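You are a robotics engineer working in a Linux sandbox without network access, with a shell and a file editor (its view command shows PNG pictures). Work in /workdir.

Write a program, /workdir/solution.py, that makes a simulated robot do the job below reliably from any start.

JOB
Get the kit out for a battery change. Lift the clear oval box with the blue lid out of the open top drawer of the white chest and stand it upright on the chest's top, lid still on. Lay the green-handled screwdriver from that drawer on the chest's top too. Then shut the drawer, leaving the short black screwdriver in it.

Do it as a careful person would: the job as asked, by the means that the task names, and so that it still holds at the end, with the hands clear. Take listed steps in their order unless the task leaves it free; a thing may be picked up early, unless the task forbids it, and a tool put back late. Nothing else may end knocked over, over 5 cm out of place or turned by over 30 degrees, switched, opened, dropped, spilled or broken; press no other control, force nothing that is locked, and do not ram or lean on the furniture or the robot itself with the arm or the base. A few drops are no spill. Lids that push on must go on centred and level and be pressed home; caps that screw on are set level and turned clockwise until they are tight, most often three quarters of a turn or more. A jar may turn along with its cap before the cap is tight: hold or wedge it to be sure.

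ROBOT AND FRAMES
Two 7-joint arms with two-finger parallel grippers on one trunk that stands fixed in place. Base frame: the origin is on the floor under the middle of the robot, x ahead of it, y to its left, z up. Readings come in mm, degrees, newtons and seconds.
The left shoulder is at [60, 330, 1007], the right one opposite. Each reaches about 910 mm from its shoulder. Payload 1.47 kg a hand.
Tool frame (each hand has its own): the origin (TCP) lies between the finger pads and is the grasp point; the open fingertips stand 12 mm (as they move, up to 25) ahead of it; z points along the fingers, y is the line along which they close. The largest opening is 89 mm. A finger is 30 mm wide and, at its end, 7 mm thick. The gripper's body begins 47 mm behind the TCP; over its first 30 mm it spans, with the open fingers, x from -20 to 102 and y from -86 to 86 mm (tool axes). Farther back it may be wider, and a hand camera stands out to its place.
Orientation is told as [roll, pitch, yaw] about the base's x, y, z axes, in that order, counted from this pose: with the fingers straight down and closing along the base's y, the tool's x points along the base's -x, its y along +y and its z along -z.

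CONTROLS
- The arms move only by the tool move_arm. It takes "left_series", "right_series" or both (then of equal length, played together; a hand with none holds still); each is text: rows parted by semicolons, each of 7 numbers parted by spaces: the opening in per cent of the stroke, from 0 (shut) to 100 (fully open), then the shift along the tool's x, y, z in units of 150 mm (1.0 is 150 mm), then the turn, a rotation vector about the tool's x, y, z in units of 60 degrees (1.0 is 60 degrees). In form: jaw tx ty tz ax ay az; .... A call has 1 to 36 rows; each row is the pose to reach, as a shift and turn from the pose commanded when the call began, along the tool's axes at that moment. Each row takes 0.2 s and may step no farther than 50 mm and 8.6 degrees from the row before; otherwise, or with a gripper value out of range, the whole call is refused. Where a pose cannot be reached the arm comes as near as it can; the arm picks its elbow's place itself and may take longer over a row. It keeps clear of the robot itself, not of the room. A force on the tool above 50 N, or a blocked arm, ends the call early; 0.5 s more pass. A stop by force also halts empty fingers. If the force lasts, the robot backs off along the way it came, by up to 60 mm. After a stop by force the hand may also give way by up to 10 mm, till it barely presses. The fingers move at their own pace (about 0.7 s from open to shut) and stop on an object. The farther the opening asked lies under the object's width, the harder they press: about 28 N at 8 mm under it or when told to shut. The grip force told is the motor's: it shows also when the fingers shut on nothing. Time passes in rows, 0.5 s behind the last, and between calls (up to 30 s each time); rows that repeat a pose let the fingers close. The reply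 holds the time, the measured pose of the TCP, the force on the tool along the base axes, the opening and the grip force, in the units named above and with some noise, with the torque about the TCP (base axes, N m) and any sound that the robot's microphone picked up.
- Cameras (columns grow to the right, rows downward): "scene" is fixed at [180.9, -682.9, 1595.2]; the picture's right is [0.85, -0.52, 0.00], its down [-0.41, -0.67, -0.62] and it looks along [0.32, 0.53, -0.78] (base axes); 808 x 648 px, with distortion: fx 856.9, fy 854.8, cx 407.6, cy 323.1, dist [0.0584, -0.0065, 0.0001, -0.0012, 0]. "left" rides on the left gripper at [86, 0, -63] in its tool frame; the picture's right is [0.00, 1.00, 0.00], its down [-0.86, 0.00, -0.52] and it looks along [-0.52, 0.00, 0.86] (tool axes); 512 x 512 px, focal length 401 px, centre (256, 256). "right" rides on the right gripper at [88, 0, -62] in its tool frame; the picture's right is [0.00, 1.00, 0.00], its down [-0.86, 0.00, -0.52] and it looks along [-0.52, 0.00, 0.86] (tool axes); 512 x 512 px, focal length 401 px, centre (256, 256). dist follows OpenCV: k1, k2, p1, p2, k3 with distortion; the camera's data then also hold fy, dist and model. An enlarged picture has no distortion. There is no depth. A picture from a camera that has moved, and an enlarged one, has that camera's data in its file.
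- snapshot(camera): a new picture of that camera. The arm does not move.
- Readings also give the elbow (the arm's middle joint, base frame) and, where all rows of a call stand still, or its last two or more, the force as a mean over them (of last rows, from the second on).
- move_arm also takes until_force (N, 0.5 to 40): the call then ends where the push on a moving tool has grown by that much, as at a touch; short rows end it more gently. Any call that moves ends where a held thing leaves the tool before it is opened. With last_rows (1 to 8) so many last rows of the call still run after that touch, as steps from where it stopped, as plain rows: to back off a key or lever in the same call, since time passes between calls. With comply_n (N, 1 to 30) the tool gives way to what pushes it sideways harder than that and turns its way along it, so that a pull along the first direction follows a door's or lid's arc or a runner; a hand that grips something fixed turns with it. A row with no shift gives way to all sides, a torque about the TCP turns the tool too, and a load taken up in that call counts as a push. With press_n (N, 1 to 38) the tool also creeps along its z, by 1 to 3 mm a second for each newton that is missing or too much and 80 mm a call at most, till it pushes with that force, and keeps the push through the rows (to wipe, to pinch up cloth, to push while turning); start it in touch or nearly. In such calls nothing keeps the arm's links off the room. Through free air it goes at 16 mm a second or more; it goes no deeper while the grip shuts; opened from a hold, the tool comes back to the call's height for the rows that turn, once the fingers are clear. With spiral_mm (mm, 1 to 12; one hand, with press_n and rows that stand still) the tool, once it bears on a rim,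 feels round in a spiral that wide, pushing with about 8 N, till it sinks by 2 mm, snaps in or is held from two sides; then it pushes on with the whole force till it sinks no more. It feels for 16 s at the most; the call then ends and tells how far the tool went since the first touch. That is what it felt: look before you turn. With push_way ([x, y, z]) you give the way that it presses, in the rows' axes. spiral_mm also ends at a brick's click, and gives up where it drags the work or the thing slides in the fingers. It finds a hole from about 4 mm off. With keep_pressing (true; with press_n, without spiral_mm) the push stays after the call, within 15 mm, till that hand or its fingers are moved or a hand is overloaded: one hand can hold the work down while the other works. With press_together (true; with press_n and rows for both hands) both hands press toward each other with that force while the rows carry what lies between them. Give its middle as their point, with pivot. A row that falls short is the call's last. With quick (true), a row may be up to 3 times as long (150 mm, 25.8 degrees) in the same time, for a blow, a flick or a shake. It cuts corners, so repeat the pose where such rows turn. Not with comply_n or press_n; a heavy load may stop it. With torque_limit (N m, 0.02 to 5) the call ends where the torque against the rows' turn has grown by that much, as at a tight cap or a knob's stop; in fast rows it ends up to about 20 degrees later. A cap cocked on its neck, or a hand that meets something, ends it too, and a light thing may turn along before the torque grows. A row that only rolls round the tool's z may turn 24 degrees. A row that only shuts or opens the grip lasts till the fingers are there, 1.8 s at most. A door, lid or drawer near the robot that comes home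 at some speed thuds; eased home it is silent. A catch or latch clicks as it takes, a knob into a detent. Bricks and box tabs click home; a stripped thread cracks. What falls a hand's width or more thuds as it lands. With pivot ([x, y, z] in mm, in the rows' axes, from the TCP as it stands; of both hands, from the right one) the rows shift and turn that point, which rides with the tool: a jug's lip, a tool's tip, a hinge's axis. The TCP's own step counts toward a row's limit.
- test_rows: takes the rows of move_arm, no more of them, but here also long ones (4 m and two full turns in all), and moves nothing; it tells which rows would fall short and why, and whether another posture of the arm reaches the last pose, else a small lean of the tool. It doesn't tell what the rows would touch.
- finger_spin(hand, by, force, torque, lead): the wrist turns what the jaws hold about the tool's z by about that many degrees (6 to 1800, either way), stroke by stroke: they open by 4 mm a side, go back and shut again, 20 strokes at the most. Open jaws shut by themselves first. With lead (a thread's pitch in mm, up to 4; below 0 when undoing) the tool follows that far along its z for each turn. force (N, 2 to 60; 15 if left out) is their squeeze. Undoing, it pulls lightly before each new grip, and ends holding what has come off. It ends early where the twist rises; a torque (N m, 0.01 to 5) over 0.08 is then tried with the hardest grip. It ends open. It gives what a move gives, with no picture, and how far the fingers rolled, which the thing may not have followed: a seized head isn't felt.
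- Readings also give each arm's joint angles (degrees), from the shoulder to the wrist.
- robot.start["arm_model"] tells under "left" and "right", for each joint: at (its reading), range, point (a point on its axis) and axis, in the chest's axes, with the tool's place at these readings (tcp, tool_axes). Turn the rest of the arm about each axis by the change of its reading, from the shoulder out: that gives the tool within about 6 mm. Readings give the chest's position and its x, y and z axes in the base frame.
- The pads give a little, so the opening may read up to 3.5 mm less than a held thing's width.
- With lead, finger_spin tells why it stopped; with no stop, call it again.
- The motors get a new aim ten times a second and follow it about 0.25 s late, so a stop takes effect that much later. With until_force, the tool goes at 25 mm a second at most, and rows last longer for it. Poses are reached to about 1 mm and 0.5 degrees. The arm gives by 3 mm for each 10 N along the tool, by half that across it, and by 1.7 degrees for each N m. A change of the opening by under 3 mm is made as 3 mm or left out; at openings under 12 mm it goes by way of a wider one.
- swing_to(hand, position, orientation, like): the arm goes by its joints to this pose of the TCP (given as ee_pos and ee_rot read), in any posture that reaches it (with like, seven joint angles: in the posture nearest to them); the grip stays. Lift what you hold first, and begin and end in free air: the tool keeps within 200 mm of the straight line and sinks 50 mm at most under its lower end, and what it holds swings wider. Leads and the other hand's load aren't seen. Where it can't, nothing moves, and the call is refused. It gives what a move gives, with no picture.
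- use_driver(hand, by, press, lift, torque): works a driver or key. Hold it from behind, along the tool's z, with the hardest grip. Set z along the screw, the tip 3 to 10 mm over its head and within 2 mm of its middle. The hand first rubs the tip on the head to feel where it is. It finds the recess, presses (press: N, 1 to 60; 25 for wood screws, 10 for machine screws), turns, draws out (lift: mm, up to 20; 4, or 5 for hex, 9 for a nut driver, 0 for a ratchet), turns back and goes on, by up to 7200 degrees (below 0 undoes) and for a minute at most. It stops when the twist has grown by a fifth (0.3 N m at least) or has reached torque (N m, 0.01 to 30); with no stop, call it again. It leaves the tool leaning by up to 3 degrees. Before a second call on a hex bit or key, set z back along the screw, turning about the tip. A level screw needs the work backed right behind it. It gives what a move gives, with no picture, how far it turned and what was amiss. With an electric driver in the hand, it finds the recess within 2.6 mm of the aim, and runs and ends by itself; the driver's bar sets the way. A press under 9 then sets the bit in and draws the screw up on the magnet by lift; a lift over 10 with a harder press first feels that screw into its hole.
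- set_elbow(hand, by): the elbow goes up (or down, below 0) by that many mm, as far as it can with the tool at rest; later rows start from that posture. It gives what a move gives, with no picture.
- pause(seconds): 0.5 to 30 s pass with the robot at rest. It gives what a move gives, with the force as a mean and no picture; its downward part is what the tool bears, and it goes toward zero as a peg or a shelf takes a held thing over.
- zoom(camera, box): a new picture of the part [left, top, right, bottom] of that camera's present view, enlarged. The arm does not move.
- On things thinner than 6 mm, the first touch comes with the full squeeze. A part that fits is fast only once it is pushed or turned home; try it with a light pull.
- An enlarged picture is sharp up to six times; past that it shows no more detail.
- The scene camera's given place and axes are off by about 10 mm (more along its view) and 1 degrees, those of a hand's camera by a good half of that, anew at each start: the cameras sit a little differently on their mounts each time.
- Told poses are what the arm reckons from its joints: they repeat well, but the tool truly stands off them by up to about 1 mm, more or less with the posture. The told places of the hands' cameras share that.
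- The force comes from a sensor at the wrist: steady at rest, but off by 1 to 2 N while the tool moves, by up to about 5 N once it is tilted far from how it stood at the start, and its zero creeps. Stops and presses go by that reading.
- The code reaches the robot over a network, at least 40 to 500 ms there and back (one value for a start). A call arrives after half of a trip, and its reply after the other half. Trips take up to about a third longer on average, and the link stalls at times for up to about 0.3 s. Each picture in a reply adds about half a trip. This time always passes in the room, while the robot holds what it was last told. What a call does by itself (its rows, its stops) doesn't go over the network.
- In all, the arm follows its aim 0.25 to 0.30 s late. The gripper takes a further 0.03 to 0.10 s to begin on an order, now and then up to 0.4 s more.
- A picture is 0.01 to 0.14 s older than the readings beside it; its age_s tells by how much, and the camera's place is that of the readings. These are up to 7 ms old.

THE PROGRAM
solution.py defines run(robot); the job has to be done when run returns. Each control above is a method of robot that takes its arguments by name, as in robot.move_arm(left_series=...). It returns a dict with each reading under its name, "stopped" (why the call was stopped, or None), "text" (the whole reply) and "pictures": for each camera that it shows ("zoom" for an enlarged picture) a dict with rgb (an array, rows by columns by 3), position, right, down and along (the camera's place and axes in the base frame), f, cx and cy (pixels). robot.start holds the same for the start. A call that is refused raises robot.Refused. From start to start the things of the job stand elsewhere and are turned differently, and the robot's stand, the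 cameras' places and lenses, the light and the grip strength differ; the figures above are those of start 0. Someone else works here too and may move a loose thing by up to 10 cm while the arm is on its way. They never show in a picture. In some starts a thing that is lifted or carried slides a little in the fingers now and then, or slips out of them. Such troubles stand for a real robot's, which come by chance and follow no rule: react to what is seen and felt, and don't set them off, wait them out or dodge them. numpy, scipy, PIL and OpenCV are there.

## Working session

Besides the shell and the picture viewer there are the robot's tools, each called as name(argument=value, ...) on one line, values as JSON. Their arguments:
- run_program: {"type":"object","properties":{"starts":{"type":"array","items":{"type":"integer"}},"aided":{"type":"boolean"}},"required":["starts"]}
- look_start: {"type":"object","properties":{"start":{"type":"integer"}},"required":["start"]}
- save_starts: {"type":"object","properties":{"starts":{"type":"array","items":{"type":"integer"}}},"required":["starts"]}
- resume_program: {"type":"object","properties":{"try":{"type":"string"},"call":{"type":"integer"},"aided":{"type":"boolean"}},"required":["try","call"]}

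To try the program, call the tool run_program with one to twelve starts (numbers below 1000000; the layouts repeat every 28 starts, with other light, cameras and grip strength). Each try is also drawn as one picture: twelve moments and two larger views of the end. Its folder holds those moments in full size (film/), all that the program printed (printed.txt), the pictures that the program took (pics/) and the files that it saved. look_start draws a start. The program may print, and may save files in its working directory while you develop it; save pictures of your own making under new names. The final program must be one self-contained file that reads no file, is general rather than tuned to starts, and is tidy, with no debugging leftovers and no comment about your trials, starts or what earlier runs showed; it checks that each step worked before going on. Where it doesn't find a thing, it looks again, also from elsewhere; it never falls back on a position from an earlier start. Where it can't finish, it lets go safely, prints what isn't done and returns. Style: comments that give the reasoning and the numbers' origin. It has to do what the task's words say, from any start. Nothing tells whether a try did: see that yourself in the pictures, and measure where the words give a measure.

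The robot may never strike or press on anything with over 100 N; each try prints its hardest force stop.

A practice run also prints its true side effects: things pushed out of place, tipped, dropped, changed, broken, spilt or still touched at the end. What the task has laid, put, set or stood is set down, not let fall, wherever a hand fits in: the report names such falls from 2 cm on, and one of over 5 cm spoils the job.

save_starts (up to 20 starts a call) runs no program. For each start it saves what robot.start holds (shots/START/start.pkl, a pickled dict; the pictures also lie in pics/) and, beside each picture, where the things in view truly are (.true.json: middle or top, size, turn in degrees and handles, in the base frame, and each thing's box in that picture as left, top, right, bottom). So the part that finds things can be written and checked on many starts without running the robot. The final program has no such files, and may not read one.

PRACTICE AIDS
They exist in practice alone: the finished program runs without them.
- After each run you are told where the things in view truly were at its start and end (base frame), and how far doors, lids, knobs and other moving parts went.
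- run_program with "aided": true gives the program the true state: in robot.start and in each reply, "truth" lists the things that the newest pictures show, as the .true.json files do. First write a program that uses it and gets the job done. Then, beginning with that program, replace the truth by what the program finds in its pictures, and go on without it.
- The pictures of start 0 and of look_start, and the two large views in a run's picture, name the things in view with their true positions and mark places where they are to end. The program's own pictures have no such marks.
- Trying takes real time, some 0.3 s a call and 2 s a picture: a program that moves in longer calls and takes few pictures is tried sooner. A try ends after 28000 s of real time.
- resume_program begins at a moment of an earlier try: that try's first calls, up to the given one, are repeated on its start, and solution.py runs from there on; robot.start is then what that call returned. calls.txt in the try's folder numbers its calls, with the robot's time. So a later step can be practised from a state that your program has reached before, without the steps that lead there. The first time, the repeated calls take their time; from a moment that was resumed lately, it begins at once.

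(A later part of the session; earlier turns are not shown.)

run_program(starts=[16,17,18,19,20,21,22,23,24,25,26,27])

```text
start 16: the program ran to its end; ended at 199 s after 74 calls; force stops 0; side effects: none; picture: runs/020_start16/film.png
truly, at the start (base frame, mm): oval box middle [619.0, 98.0, 474.0], turned -36.0 degrees; drawer chest top top [765.0, -211.0, 603.0], turned -135.0 degrees; cross-head screwdriver middle [592.0, -31.0, 434.0], turned 122.0 degrees; top drawer middle [522.0, 33.0, 464.0], slid to 300.0 (shut 0.0, open 300.0); drawer lock middle [572.0, 252.0, 561.0], turned to -0.0 degrees (shut 0.0, open 90.0); blue box lid middle [619.0, 98.0, 521.0], turned -36.0 degrees
truly, at the end (base frame, mm): oval box middle [790.0, -150.0, 652.0], turned -45.0 degrees; drawer chest top top [765.0, -211.0, 603.0], turned -135.0 degrees; cross-head screwdriver middle [683.0, -274.0, 612.0], turned 121.0 degrees; top drawer middle [734.0, -179.0, 464.0], slid to -0.0 (shut 0.0, open 300.0)
truly, parts that move: top drawer slides from 0 (shut) to 300 (open) mm: 300 at the start, -0 to 300 on the way, -0 at the end; drawer lock turns from 0 (shut) to 90 (open) degrees: -0 at the start, -0 to -0 on the way, -0 at the end; locking bar slides from 0 (shut) to 4 (open) mm: -0 at the start, -0 to -0 on the way, -0 at the end; middle drawer slides from 0 (shut) to 300 (open) mm: 0 at the start, 0 to 0 on the way, 0 at the end; bottom drawer slides from 0 (shut) to 300 (open) mm: 0 at the start, 0 to 0 on the way, 0 at the end
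The box and the green screwdriver are on the chest's top, and the drawer is shut.

start 17: the program ran to its end; ended at 203 s after 74 calls; force stops 0; side effects: none; picture: runs/020_start17/film.png
truly, at the start (base frame, mm): oval box middle [597.0, 60.0, 474.0], turned 162.0 degrees; drawer chest top top [729.0, -176.0, 603.0], turned -135.0 degrees; cross-head screwdriver middle [489.0, -22.0, 434.0], turned -58.0 degrees; top drawer middle [486.0, 68.0, 464.0], slid to 300.0 (shut 0.0, open 300.0); drawer lock middle [536.0, 288.0, 561.0], turned to -0.0 degrees (shut 0.0, open 90.0); blue box lid middle [597.0, 60.0, 521.0], turned 162.0 degrees; stubby flat screwdriver middle [495.0, -156.0, 434.0], turned -43.0 degrees
truly, at the end (base frame, mm): oval box middle [758.0, -112.0, 652.0], turned 165.0 degrees; cross-head screwdriver middle [648.0, -261.0, 612.0], turned -45.0 degrees; top drawer middle [698.0, -144.0, 464.0], slid to -0.0 (shut 0.0, open 300.0)
truly, parts that move: top drawer slides from 0 (shut) to 300 (open) mm: 300 at the start, -0 to 300 on the way, -0 at the end; drawer lock turns from 0 (shut) to 90 (open) degrees: -0 at the start, -0 to -0 on the way, -0 at the end; locking bar slides from 0 (shut) to 4 (open) mm: -0 at the start, -0 to -0 on the way, -0 at the end
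The box and the green screwdriver are on the chest's top, and the drawer is shut.

start 18: the program ran to its end; ended at 207 s after 74 calls; force stops 0; side effects: none; picture: runs/020_start18/film.png
truly, at the start (base frame, mm): oval box middle [567.0, 133.0, 474.0], turned -78.0 degrees; drawer chest top top [694.0, -140.0, 603.0], turned -135.0 degrees; cross-head screwdriver middle [424.0, -9.0, 434.0], turned 103.0 degrees; top drawer middle [451.0, 104.0, 464.0], slid to 300.0 (shut 0.0, open 300.0); drawer lock middle [501.0, 323.0, 561.0], turned to -0.0 degrees (shut 0.0, open 90.0); blue box lid middle [567.0, 133.0, 521.0], turned -78.0 degrees; stubby flat screwdriver middle [444.0, -136.0, 434.0], turned -43.0 degrees; zinc-carbon battery middle [565.0, 161.0, 435.0], turned -80.0 degrees; zinc-carbon battery middle [545.0, 159.0, 435.0], turned -75.0 degrees
truly, at the end (base frame, mm): oval box middle [731.0, -64.0, 652.0], turned -75.0 degrees; drawer chest top top [694.0, -140.0, 603.0], turned -135.0 degrees; cross-head screwdriver middle [613.0, -192.0, 612.0], turned 105.0 degrees; top drawer middle [663.0, -108.0, 464.0], slid to -0.0 (shut 0.0, open 300.0)
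truly, parts that move: top drawer slides from 0 (shut) to 300 (open) mm: 300 at the start, -0 to 300 on the way, -0 at the end; drawer lock turns from 0 (shut) to 90 (open) degrees: -0 at the start, -0 to -0 on the way, -0 at the end; locking bar slides from 0 (shut) to 4 (open) mm: -0 at the start, -0 to -0 on the way, -0 at the end
The box and the green screwdriver are on the chest's top, and the drawer is shut.

start 19: the program ran to its end; ended at 218 s after 76 calls; force stops 0; side effects: none; picture: runs/020_start19/film.png
truly, at the start (base frame, mm): oval box middle [577.0, 147.0, 474.0], turned -45.0 degrees; drawer chest top top [694.0, -140.0, 603.0], turned -135.0 degrees; cross-head screwdriver middle [357.0, 83.0, 434.0], turned -167.0 degrees; top drawer middle [451.0, 104.0, 464.0], slid to 300.0 (shut 0.0, open 300.0); drawer lock middle [501.0, 323.0, 561.0], turned to -0.0 degrees (shut 0.0, open 90.0)
truly, at the end (base frame, mm): oval box middle [735.0, -68.0, 652.0], turned -45.0 degrees; drawer chest top top [694.0, -140.0, 603.0], turned -135.0 degrees; cross-head screwdriver middle [626.0, -186.0, 612.0], turned 165.0 degrees; top drawer middle [663.0, -108.0, 464.0], slid to -0.0 (shut 0.0, open 300.0)
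truly, parts that move: top drawer slides from 0 (shut) to 300 (open) mm: 300 at the start, -0 to 300 on the way, -0 at the end; drawer lock turns from 0 (shut) to 90 (open) degrees: -0 at the start, -0 to -0 on the way, -0 at the end; middle drawer slides from 0 (shut) to 300 (open) mm: 0 at the start, 0 to 0 on the way, 0 at the end
The box and the green screwdriver are on the chest's top, and the drawer is shut.

start 20: the program ran to its end; ended at 423 s after 185 calls; force stops 0; side effects: oval box was let fall 4 cm into its place; picture: runs/020_start20/film.png
truly, at the start (base frame, mm): oval box middle [601.0, 156.0, 474.0], turned -51.0 degrees; drawer chest top top [765.0, -140.0, 603.0], turned -135.0 degrees; cross-head screwdriver middle [586.0, 32.0, 434.0], turned -42.0 degrees; top drawer middle [522.0, 104.0, 464.0], slid to 300.0 (shut 0.0, open 300.0); stubby flat screwdriver middle [565.0, -86.0, 434.0], turned -43.0 degrees; drawer lock middle [571.0, 323.0, 561.0], turned to -0.0 degrees (shut 0.0, open 90.0)
truly, at the end (base frame, mm): oval box middle [566.0, 95.0, 484.0], turned -45.0 degrees; drawer chest top top [765.0, -140.0, 603.0], turned -135.0 degrees; cross-head screwdriver middle [584.0, 25.0, 434.0], turned -44.0 degrees; top drawer middle [522.0, 104.0, 464.0], slid to 300.0 (shut 0.0, open 300.0); drawer lock middle [571.0, 323.0, 561.0], turned to -0.0 degrees (shut 0.0, open 90.0)
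truly, parts that move: top drawer slides from 0 (shut) to 300 (open) mm: 300 at the start, 300 to 300 on the way, 300 at the end; drawer lock turns from 0 (shut) to 90 (open) degrees: -0 at the start, -0 to -0 on the way, -0 at the end; middle drawer slides from 0 (shut) to 300 (open) mm: 0 at the start, 0 to 0 on the way, 0 at the end; locking bar slides from 0 (shut) to 4 (open) mm: -0 at the start, -0 to -0 on the way, -0 at the end
Setback: the right hand didn't arrive: stopped in row 6 (right hand): the held thing left the tool; the commanded pose is now the measured one.
Setback: the fingers ended 17 mm off their depth at the oval box.
Setback: the jaws shut to 0 mm at the oval box.
Setback: the fingers ended 7 mm off their depth at the oval box.
Setback: the jaws shut to 0 mm at the oval box.
Setback: the fingers ended 16 mm off their depth at the oval box.
Setback: the fingers ended 17 mm off their depth at the oval box.
Setback: the fingers ended 16 mm off their depth at the oval box.
Setback: the fingers ended 16 mm off their depth at the oval box.
Setback: the oval box has moved.
Given up, as no hand gets the oval box onto the top. Not done: stand the box on the chest's top; lay the green screwdriver on the top; see that the box still stands there; shut the drawer; see the box on the top at the end; see the screwdriver on the top at the end.

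start 21: the program ran to its end; ended at 212 s after 77 calls; force stops 0; side effects: none; picture: runs/020_start21/film.png
truly, at the start (base frame, mm): oval box middle [657.0, 117.0, 474.0], turned 174.0 degrees; drawer chest top top [765.0, -140.0, 603.0], turned -135.0 degrees; cross-head screwdriver middle [547.0, 48.0, 434.0], turned 141.0 degrees; top drawer middle [522.0, 104.0, 464.0], slid to 300.0 (shut 0.0, open 300.0); drawer lock middle [571.0, 323.0, 561.0], turned to -0.0 degrees (shut 0.0, open 90.0); blue box lid middle [657.0, 117.0, 521.0], turned 174.0 degrees; stubby flat screwdriver middle [570.0, -81.0, 434.0], turned -43.0 degrees
truly, at the end (base frame, mm): oval box middle [689.0, -115.0, 652.0], turned -135.0 degrees; drawer chest top top [765.0, -140.0, 603.0], turned -135.0 degrees; cross-head screwdriver middle [762.0, -227.0, 612.0], turned -150.0 degrees; top drawer middle [734.0, -108.0, 464.0], slid to -0.0 (shut 0.0, open 300.0); blue box lid middle [689.0, -115.0, 699.0], turned -135.0 degrees
truly, parts that move: top drawer slides from 0 (shut) to 300 (open) mm: 300 at the start, -0 to 300 on the way, -0 at the end; drawer lock turns from 0 (shut) to 90 (open) degrees: -0 at the start, -0 to -0 on the way, -0 at the end; locking bar slides from 0 (shut) to 4 (open) mm: -0 at the start, -0 to -0 on the way, -0 at the end; middle drawer slides from 0 (shut) to 300 (open) mm: 0 at the start, 0 to 0 on the way, 0 at the end
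The box and the green screwdriver are on the chest's top, and the drawer is shut.

start 22: the program ran to its end; ended at 206 s after 75 calls; force stops 0; side effects: none; picture: runs/020_start22/film.png
truly, at the start (base frame, mm): oval box middle [520.0, 214.0, 474.0], turned 13.0 degrees; drawer chest top top [729.0, -105.0, 603.0], turned -135.0 degrees; cross-head screwdriver middle [596.0, 102.0, 434.0], turned 59.0 degrees; top drawer middle [486.0, 139.0, 464.0], slid to 300.0 (shut 0.0, open 300.0); drawer lock middle [536.0, 358.0, 561.0], turned to -0.0 degrees (shut 0.0, open 90.0); blue box lid middle [520.0, 214.0, 521.0], turned 13.0 degrees
truly, at the end (base frame, mm): oval box middle [736.0, -22.0, 652.0], turned -120.0 degrees; cross-head screwdriver middle [617.0, -190.0, 612.0], turned 134.0 degrees; top drawer middle [698.0, -73.0, 464.0], slid to -0.0 (shut 0.0, open 300.0)
truly, parts that move: top drawer slides from 0 (shut) to 300 (open) mm: 300 at the start, -0 to 300 on the way, -0 at the end; drawer lock turns from 0 (shut) to 90 (open) degrees: -0 at the start, -0 to -0 on the way, -0 at the end; locking bar slides from 0 (shut) to 4 (open) mm: -0 at the start, -0 to -0 on the way, -0 at the end
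The box and the green screwdriver are on the chest's top, and the drawer is shut.

start 23: the program ran to its end; ended at 234 s after 88 calls; force stops 0; side effects: none; picture: runs/020_start23/film.png
truly, at the start (base frame, mm): oval box middle [556.0, 106.0, 474.0], turned -36.0 degrees; drawer chest top top [694.0, -211.0, 603.0], turned -135.0 degrees; cross-head screwdriver middle [417.0, 37.0, 434.0], turned 93.0 degrees; top drawer middle [451.0, 33.0, 464.0], slid to 300.0 (shut 0.0, open 300.0); drawer lock middle [501.0, 252.0, 561.0], turned to -0.0 degrees (shut 0.0, open 90.0); blue box lid middle [556.0, 106.0, 521.0], turned -36.0 degrees; stubby flat screwdriver middle [510.0, -141.0, 434.0], turned -43.0 degrees
truly, at the end (base frame, mm): oval box middle [729.0, -137.0, 652.0], turned -30.0 degrees; drawer chest top top [694.0, -211.0, 603.0], turned -135.0 degrees; cross-head screwdriver middle [616.0, -272.0, 612.0], turned 105.0 degrees; top drawer middle [663.0, -179.0, 464.0], slid to -0.0 (shut 0.0, open 300.0)
truly, parts that move: top drawer slides from 0 (shut) to 300 (open) mm: 300 at the start, -0 to 300 on the way, -0 at the end; drawer lock turns from 0 (shut) to 90 (open) degrees: -0 at the start, -0 to -0 on the way, -0 at the end; middle drawer slides from 0 (shut) to 300 (open) mm: 0 at the start, 0 to 0 on the way, 0 at the end; locking bar slides from 0 (shut) to 4 (open) mm: -0 at the start, -0 to -0 on the way, -0 at the end
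Setback: the right hand didn't arrive: stopped in row 14 (right hand): the held thing left the tool; the commanded pose is now the measured one.
The box and the green screwdriver are on the chest's top, and the drawer is shut.

start 24: the program ran to its end; ended at 225 s after 74 calls; force stops 0; side effects: none; picture: runs/020_start24/film.png
truly, at the start (base frame, mm): oval box middle [603.0, 29.0, 474.0], turned -41.0 degrees; drawer chest top top [729.0, -246.0, 603.0], turned -135.0 degrees; cross-head screwdriver middle [446.0, -88.0, 434.0], turned 65.0 degrees; top drawer middle [486.0, -2.0, 464.0], slid to 300.0 (shut 0.0, open 300.0); drawer lock middle [536.0, 217.0, 561.0], turned to -0.0 degrees (shut 0.0, open 90.0); blue box lid middle [603.0, 29.0, 521.0], turned -41.0 degrees; stubby flat screwdriver middle [529.0, -192.0, 434.0], turned -43.0 degrees; zinc-carbon battery middle [570.0, 37.0, 435.0], turned -38.0 degrees; zinc-carbon battery middle [637.0, 15.0, 435.0], turned -33.0 degrees
truly, at the end (base frame, mm): oval box middle [774.0, -170.0, 652.0], turned -46.0 degrees; drawer chest top top [729.0, -246.0, 603.0], turned -135.0 degrees; cross-head screwdriver middle [659.0, -309.0, 612.0], turned -15.0 degrees; top drawer middle [698.0, -214.0, 464.0], slid to -0.0 (shut 0.0, open 300.0)
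truly, parts that move: top drawer slides from 0 (shut) to 300 (open) mm: 300 at the start, -0 to 300 on the way, -0 at the end; drawer lock turns from 0 (shut) to 90 (open) degrees: -0 at the start, -0 to -0 on the way, -0 at the end; middle drawer slides from 0 (shut) to 300 (open) mm: 0 at the start, 0 to 0 on the way, 0 at the end
The box and the green screwdriver are on the chest's top, and the drawer is shut.

start 25: the program ran to its end; ended at 194 s after 74 calls; force stops 0; side effects: none; picture: runs/020_start25/film.png
truly, at the start (base frame, mm): oval box middle [481.0, 44.0, 474.0], turned 38.0 degrees; drawer chest top top [694.0, -211.0, 603.0], turned -135.0 degrees; cross-head screwdriver middle [355.0, -67.0, 434.0], turned 146.0 degrees; top drawer middle [451.0, 33.0, 464.0], slid to 300.0 (shut 0.0, open 300.0); drawer lock middle [501.0, 252.0, 561.0], turned to -0.0 degrees (shut 0.0, open 90.0); blue box lid middle [481.0, 44.0, 521.0], turned 38.0 degrees; stubby flat screwdriver middle [496.0, -154.0, 434.0], turned -43.0 degrees; zinc-carbon battery middle [467.0, 13.0, 435.0], turned 41.0 degrees
truly, at the end (base frame, mm): oval box middle [700.0, -132.0, 652.0], turned 45.0 degrees; drawer chest top top [694.0, -211.0, 603.0], turned -135.0 degrees; cross-head screwdriver middle [587.0, -296.0, 612.0], turned 135.0 degrees; top drawer middle [663.0, -179.0, 464.0], slid to -0.0 (shut 0.0, open 300.0)
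truly, parts that move: top drawer slides from 0 (shut) to 300 (open) mm: 300 at the start, -0 to 300 on the way, -0 at the end; drawer lock turns from 0 (shut) to 90 (open) degrees: -0 at the start, -0 to -0 on the way, -0 at the end; middle drawer slides from 0 (shut) to 300 (open) mm: 0 at the start, 0 to 0 on the way, 0 at the end
The box and the green screwdriver are on the chest's top, and the drawer is shut.

start 26: the program ran to its end; ended at 200 s after 76 calls; force stops 0; side effects: none; picture: runs/020_start26/film.png
truly, at the start (base frame, mm): oval box middle [556.0, 175.0, 474.0], turned 50.0 degrees; drawer chest top top [729.0, -105.0, 603.0], turned -135.0 degrees; cross-head screwdriver middle [412.0, 79.0, 434.0], turned -6.0 degrees; top drawer middle [486.0, 139.0, 464.0], slid to 300.0 (shut 0.0, open 300.0); drawer lock middle [536.0, 358.0, 561.0], turned to -0.0 degrees (shut 0.0, open 90.0); blue box lid middle [556.0, 175.0, 521.0], turned 50.0 degrees
truly, at the end (base frame, mm): oval box middle [733.0, -20.0, 652.0], turned 45.0 degrees; drawer chest top top [729.0, -105.0, 603.0], turned -135.0 degrees; cross-head screwdriver middle [623.0, -176.0, 612.0], turned -30.0 degrees; top drawer middle [698.0, -73.0, 464.0], slid to -0.0 (shut 0.0, open 300.0)
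truly, parts that move: top drawer slides from 0 (shut) to 300 (open) mm: 300 at the start, -0 to 300 on the way, -0 at the end; drawer lock turns from 0 (shut) to 90 (open) degrees: -0 at the start, -0 to -0 on the way, -0 at the end; locking bar slides from 0 (shut) to 4 (open) mm: -0 at the start, -0 to -0 on the way, -0 at the end; middle drawer slides from 0 (shut) to 300 (open) mm: 0 at the start, 0 to 0 on the way, 0 at the end
The box and the green screwdriver are on the chest's top, and the drawer is shut.

start 27: the program ran to its end; ended at 225 s after 77 calls; force stops 0; side effects: none; picture: runs/020_start27/film.png
truly, at the start (base frame, mm): oval box middle [620.0, 73.0, 474.0], turned -159.0 degrees; drawer chest top top [765.0, -140.0, 603.0], turned -135.0 degrees; cross-head screwdriver middle [459.0, 49.0, 434.0], turned -45.0 degrees; top drawer middle [522.0, 104.0, 464.0], slid to 300.0 (shut 0.0, open 300.0); drawer lock middle [571.0, 323.0, 561.0], turned to -0.0 degrees (shut 0.0, open 90.0); blue box lid middle [620.0, 73.0, 521.0], turned -159.0 degrees; zinc-carbon battery middle [592.0, 49.0, 435.0], turned -151.0 degrees
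truly, at the end (base frame, mm): oval box middle [679.0, -140.0, 652.0], turned -136.0 degrees; drawer chest top top [765.0, -140.0, 603.0], turned -135.0 degrees; cross-head screwdriver middle [776.0, -253.0, 612.0], turned 29.0 degrees; top drawer middle [734.0, -108.0, 464.0], slid to -0.0 (shut 0.0, open 300.0); blue box lid middle [679.0, -140.0, 699.0], turned -136.0 degrees; zinc-carbon battery middle [630.0, -148.0, 613.0], turned -127.0 degrees
truly, parts that move: top drawer slides from 0 (shut) to 300 (open) mm: 300 at the start, -0 to 300 on the way, -0 at the end; drawer lock turns from 0 (shut) to 90 (open) degrees: -0 at the start, -0 to -0 on the way, -0 at the end; middle drawer slides from 0 (shut) to 300 (open) mm: 0 at the start, 0 to 0 on the way, 0 at the end; locking bar slides from 0 (shut) to 4 (open) mm: -0 at the start, -0 to -0 on the way, -0 at the end
The box and the green screwdriver are on the chest's top, and the drawer is shut.
```

```bash
cd /workdir && md5sum solution.py && ls runs | tail -15 && cat runs/020_start20/printed.txt && cat runs/020_start20/calls.txt | head -80 && ls runs/020_start20 runs/020_start20/pics | head -120
```

```text
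0225d4e7e03f44e1d1c2783bdfcd6d02  solution.py
018_start127
019_start123
019_start124
020_start16
020_start17
020_start18
020_start19
020_start20
020_start21
020_start22
020_start23
020_start24
020_start25
020_start26
020_start27
Setback: the right hand didn't arrive: stopped in row 6 (right hand): the held thing left the tool; the commanded pose is now the measured one.
Setback: the fingers ended 17 mm off their depth at the oval box.
Setback: the jaws shut to 0 mm at the oval box.
Setback: the fingers ended 7 mm off their depth at the oval box.
Setback: the jaws shut to 0 mm at the oval box.
Setback: the fingers ended 16 mm off their depth at the oval box.
Setback: the fingers ended 17 mm off their depth at the oval box.
Setback: the fingers ended 16 mm off their depth at the oval box.
Setback: the fingers ended 16 mm off their depth at the oval box.
Setback: the oval box has moved.
Given up, as no hand gets the oval box onto the top. Not done: stand the box on the chest's top; lay the green screwdriver on the top; see that the box still stands there; shut the drawer; see the box on the top at the end; see the screwdriver on the top at the end.
1 0.8 s move_arm
2 7.1 s swing_to
3 9.3 s move_arm
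4 16.1 s swing_to
5 16.2 s snapshot
6 16.3 s snapshot
7 21.0 s swing_to
8 21.0 s snapshot
9 26.6 s swing_to
10 26.7 s snapshot
11 32.3 s swing_to
12 34.3 s swing_to
13 34.4 s snapshot
14 39.4 s swing_to
15 39.5 s snapshot
16 40.9 s snapshot
17 47.1 s swing_to
18 52.3 s swing_to
19 55.1 s move_arm
20 59.9 s move_arm
21 60.0 s snapshot
22 61.3 s move_arm
23 67.0 s move_arm
24 68.6 s move_arm
25 68.7 s snapshot
26 72.0 s move_arm
27 74.0 s move_arm
28 75.6 s move_arm
29 77.2 s move_arm
30 80.2 s move_arm
31 81.8 s move_arm
32 81.9 s snapshot
33 86.7 s swing_to
34 86.7 s snapshot
35 89.4 s swing_to
36 89.5 s snapshot
37 96.0 s swing_to
38 96.1 s snapshot
39 98.0 s swing_to
40 98.0 s snapshot
41 104.6 s swing_to
42 104.7 s snapshot
43 107.7 s swing_to
44 107.8 s snapshot
45 112.4 s swing_to
46 112.5 s snapshot
47 118.4 s swing_to
48 118.5 s snapshot
49 120.6 s swing_to
50 120.7 s snapshot
51 122.8 s swing_to
52 125.6 s move_arm
53 129.4 s move_arm
54 129.5 s snapshot
55 131.0 s move_arm
56 133.1 s move_arm
57 134.7 s move_arm
58 139.1 s move_arm
59 140.8 s move_arm
60 140.8 s snapshot
61 142.3 s swing_to
62 142.4 s snapshot
63 144.4 s swing_to
64 144.5 s snapshot
65 150.3 s swing_to
66 150.4 s snapshot
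67 153.0 s swing_to
68 153.1 s snapshot
69 159.6 s swing_to
70 163.6 s swing_to
71 166.4 s move_arm
72 170.2 s move_arm
73 170.3 s snapshot
74 171.6 s move_arm
75 177.2 s move_arm
76 178.8 s move_arm
77 180.4 s move_arm
78 182.0 s move_arm
79 186.6 s move_arm
80 188.3 s move_arm
runs/020_start20:
calls.txt
film
film.png
pics
printed.txt
solution.py

runs/020_start20/pics:
000_left.json
000_left.png
000_right.json
000_right.png
000_scene.json
000_scene.png
007_left.json
007_left.png
008_right.json
008_right.png
010_right.json
010_right.png
013_right.json
013_right.png
017_left.json
017_left.png
020_left.json
020_left.png
021_left.json
021_left.png
029_right.json
029_right.png
034_right.json
034_right.png
043_right.json
043_right.png
046_right.json
046_right.png
048_right.json
048_right.png
051_right.json
051_right.png
053_right.json
053_right.png
056_right.json
056_right.png
058_right.json
058_right.png
061_right.json
061_right.png
064_right.json
064_right.png
066_right.json
066_right.png
071_right.json
071_right.png
079_right.json
079_right.png
081_right.json
081_right.png
083_right.json
083_right.png
086_right.json
086_right.png
088_right.json
088_right.png
095_left.json
095_left.png
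104_left.json
104_left.png
107_left.json
107_left.png
109_left.json
109_left.png
111_left.json
111_left.png
114_left.json
114_left.png
119_left.json
119_left.png
126_left.json
126_left.png
128_left.json
128_left.png
133_left.json
133_left.png
142_left.json
142_left.png
144_left.json
144_left.png
150_right.json
150_right.png
157_right.json
157_right.png
162_right.json
162_right.png
168_right.json
168_right.png
171_right.json
171_right.png
173_right.json
173_right.png
175_right.json
175_right.png
177_right.json
177_right.png
182_right.json
182_right.png
188_right.json
188_right.png
190_right.json
190_right.png
193_right.json
193_right.png
195_right.json
195_right.png
197_right.json
197_right.png
202_right.json
202_right.png
208_right.json
```

View /workdir/runs/020_start20/film.png

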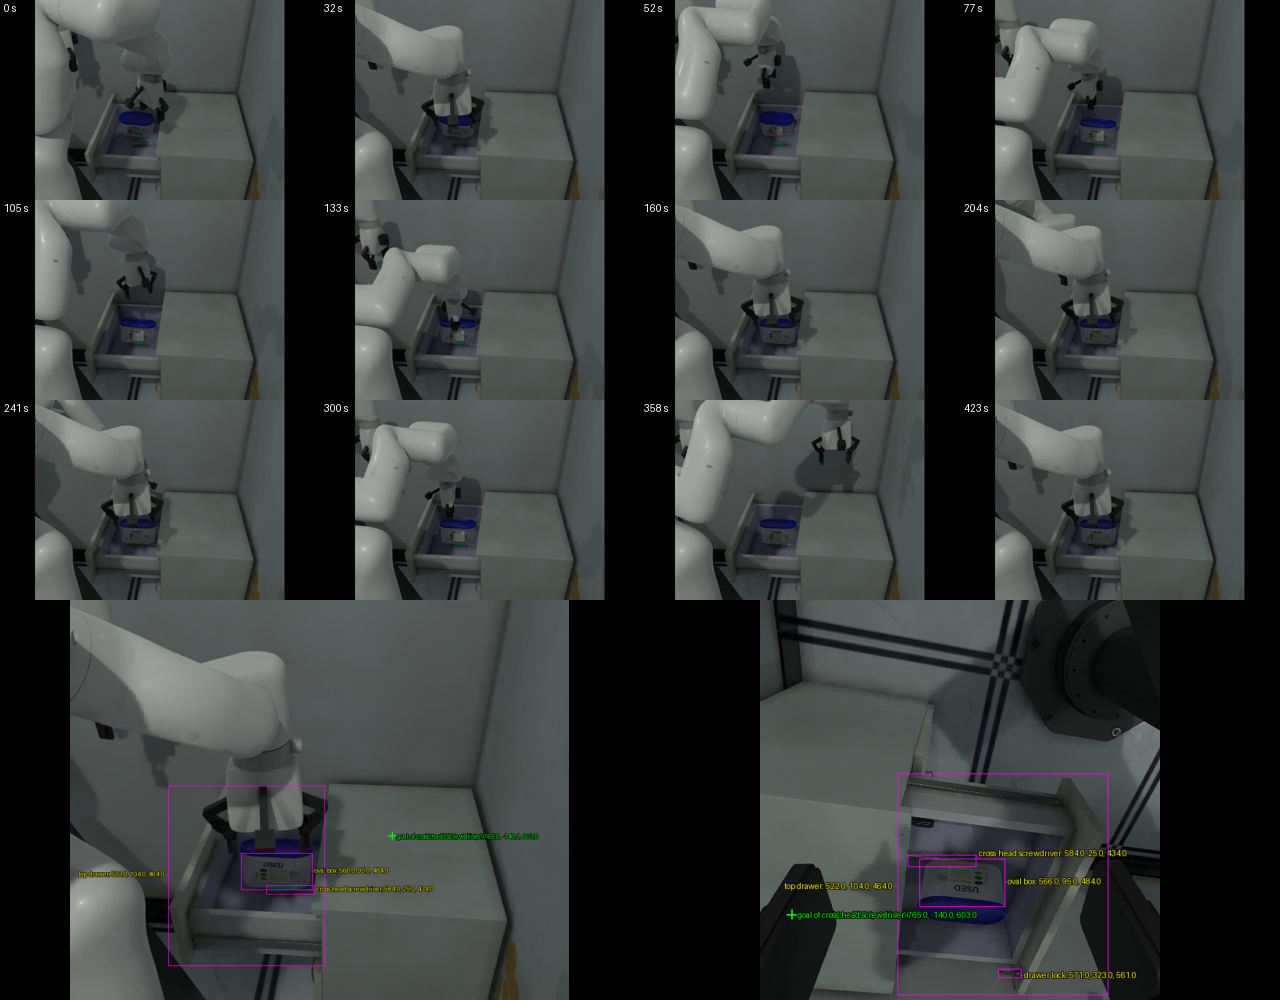

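```bash
cd /workdir && cat tools.py && python3 -c "
from PIL import Image
import glob
fs=['029_right','034_right','043_right','046_right','048_right','051_right','053_right','056_right','058_right','061_right','064_right','066_right']
W=Image.new('RGB',(4*400,3*400))
for i,f in enumerate(fs):
    im=Image.open('runs/020_start20/pics/'+f+'.png').resize((400,400))
    im=im.point(lambda v:min(255,int(v*1.8)))
    W.paste(im,((i%4)*400,(i//4)*400))
W.save('/tmp/s20.png')
"; wc -l src/*.py
```

```text
import pickle, json, glob, numpy as np, cv2
from PIL import Image
def load(s): return pickle.load(open(f'shots/{s}/start.pkl','rb'))
def truth(s):
    T={}
    for f in glob.glob(f'shots/{s}/pics/*.true.json'):
        for t in json.load(open(f))['things']: T[t['name']]=t
    return T
def sheet(files,out,cols=3,gain=1.0,size=None):
    ims=[np.array(Image.open(f).convert('RGB')) if isinstance(f,str) else f for f in files]
    if size: ims=[cv2.resize(i,(int(i.shape[1]*size/i.shape[0]),size),interpolation=cv2.INTER_AREA) for i in ims]
    h=max(i.shape[0] for i in ims); w=max(i.shape[1] for i in ims)
    rows=(len(ims)+cols-1)//cols
    o=np.zeros((rows*h,cols*w,3),np.uint8)
    for k,i in enumerate(ims):
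        o[k//cols*h:k//cols*h+i.shape[0],k%cols*w:k%cols*w+i.shape[1]]=np.clip(i.astype(float)*gain,0,255)
    Image.fromarray(o).save(out)
def lp(f):
    f=f.replace('.png','')
    d=json.load(open(f+'.json'))
    d={k:(np.array(v,float) if isinstance(v,list) else v) for k,v in d.items()}
    d['rgb']=np.array(Image.open(f+'.png').convert('RGB')); return d
  197 src/1_base.py
  346 src/2_see.py
  190 src/3_arm.py
   71 src/4_things.py
  240 src/5_plan.py
  286 src/6_job.py
 1330 total
```

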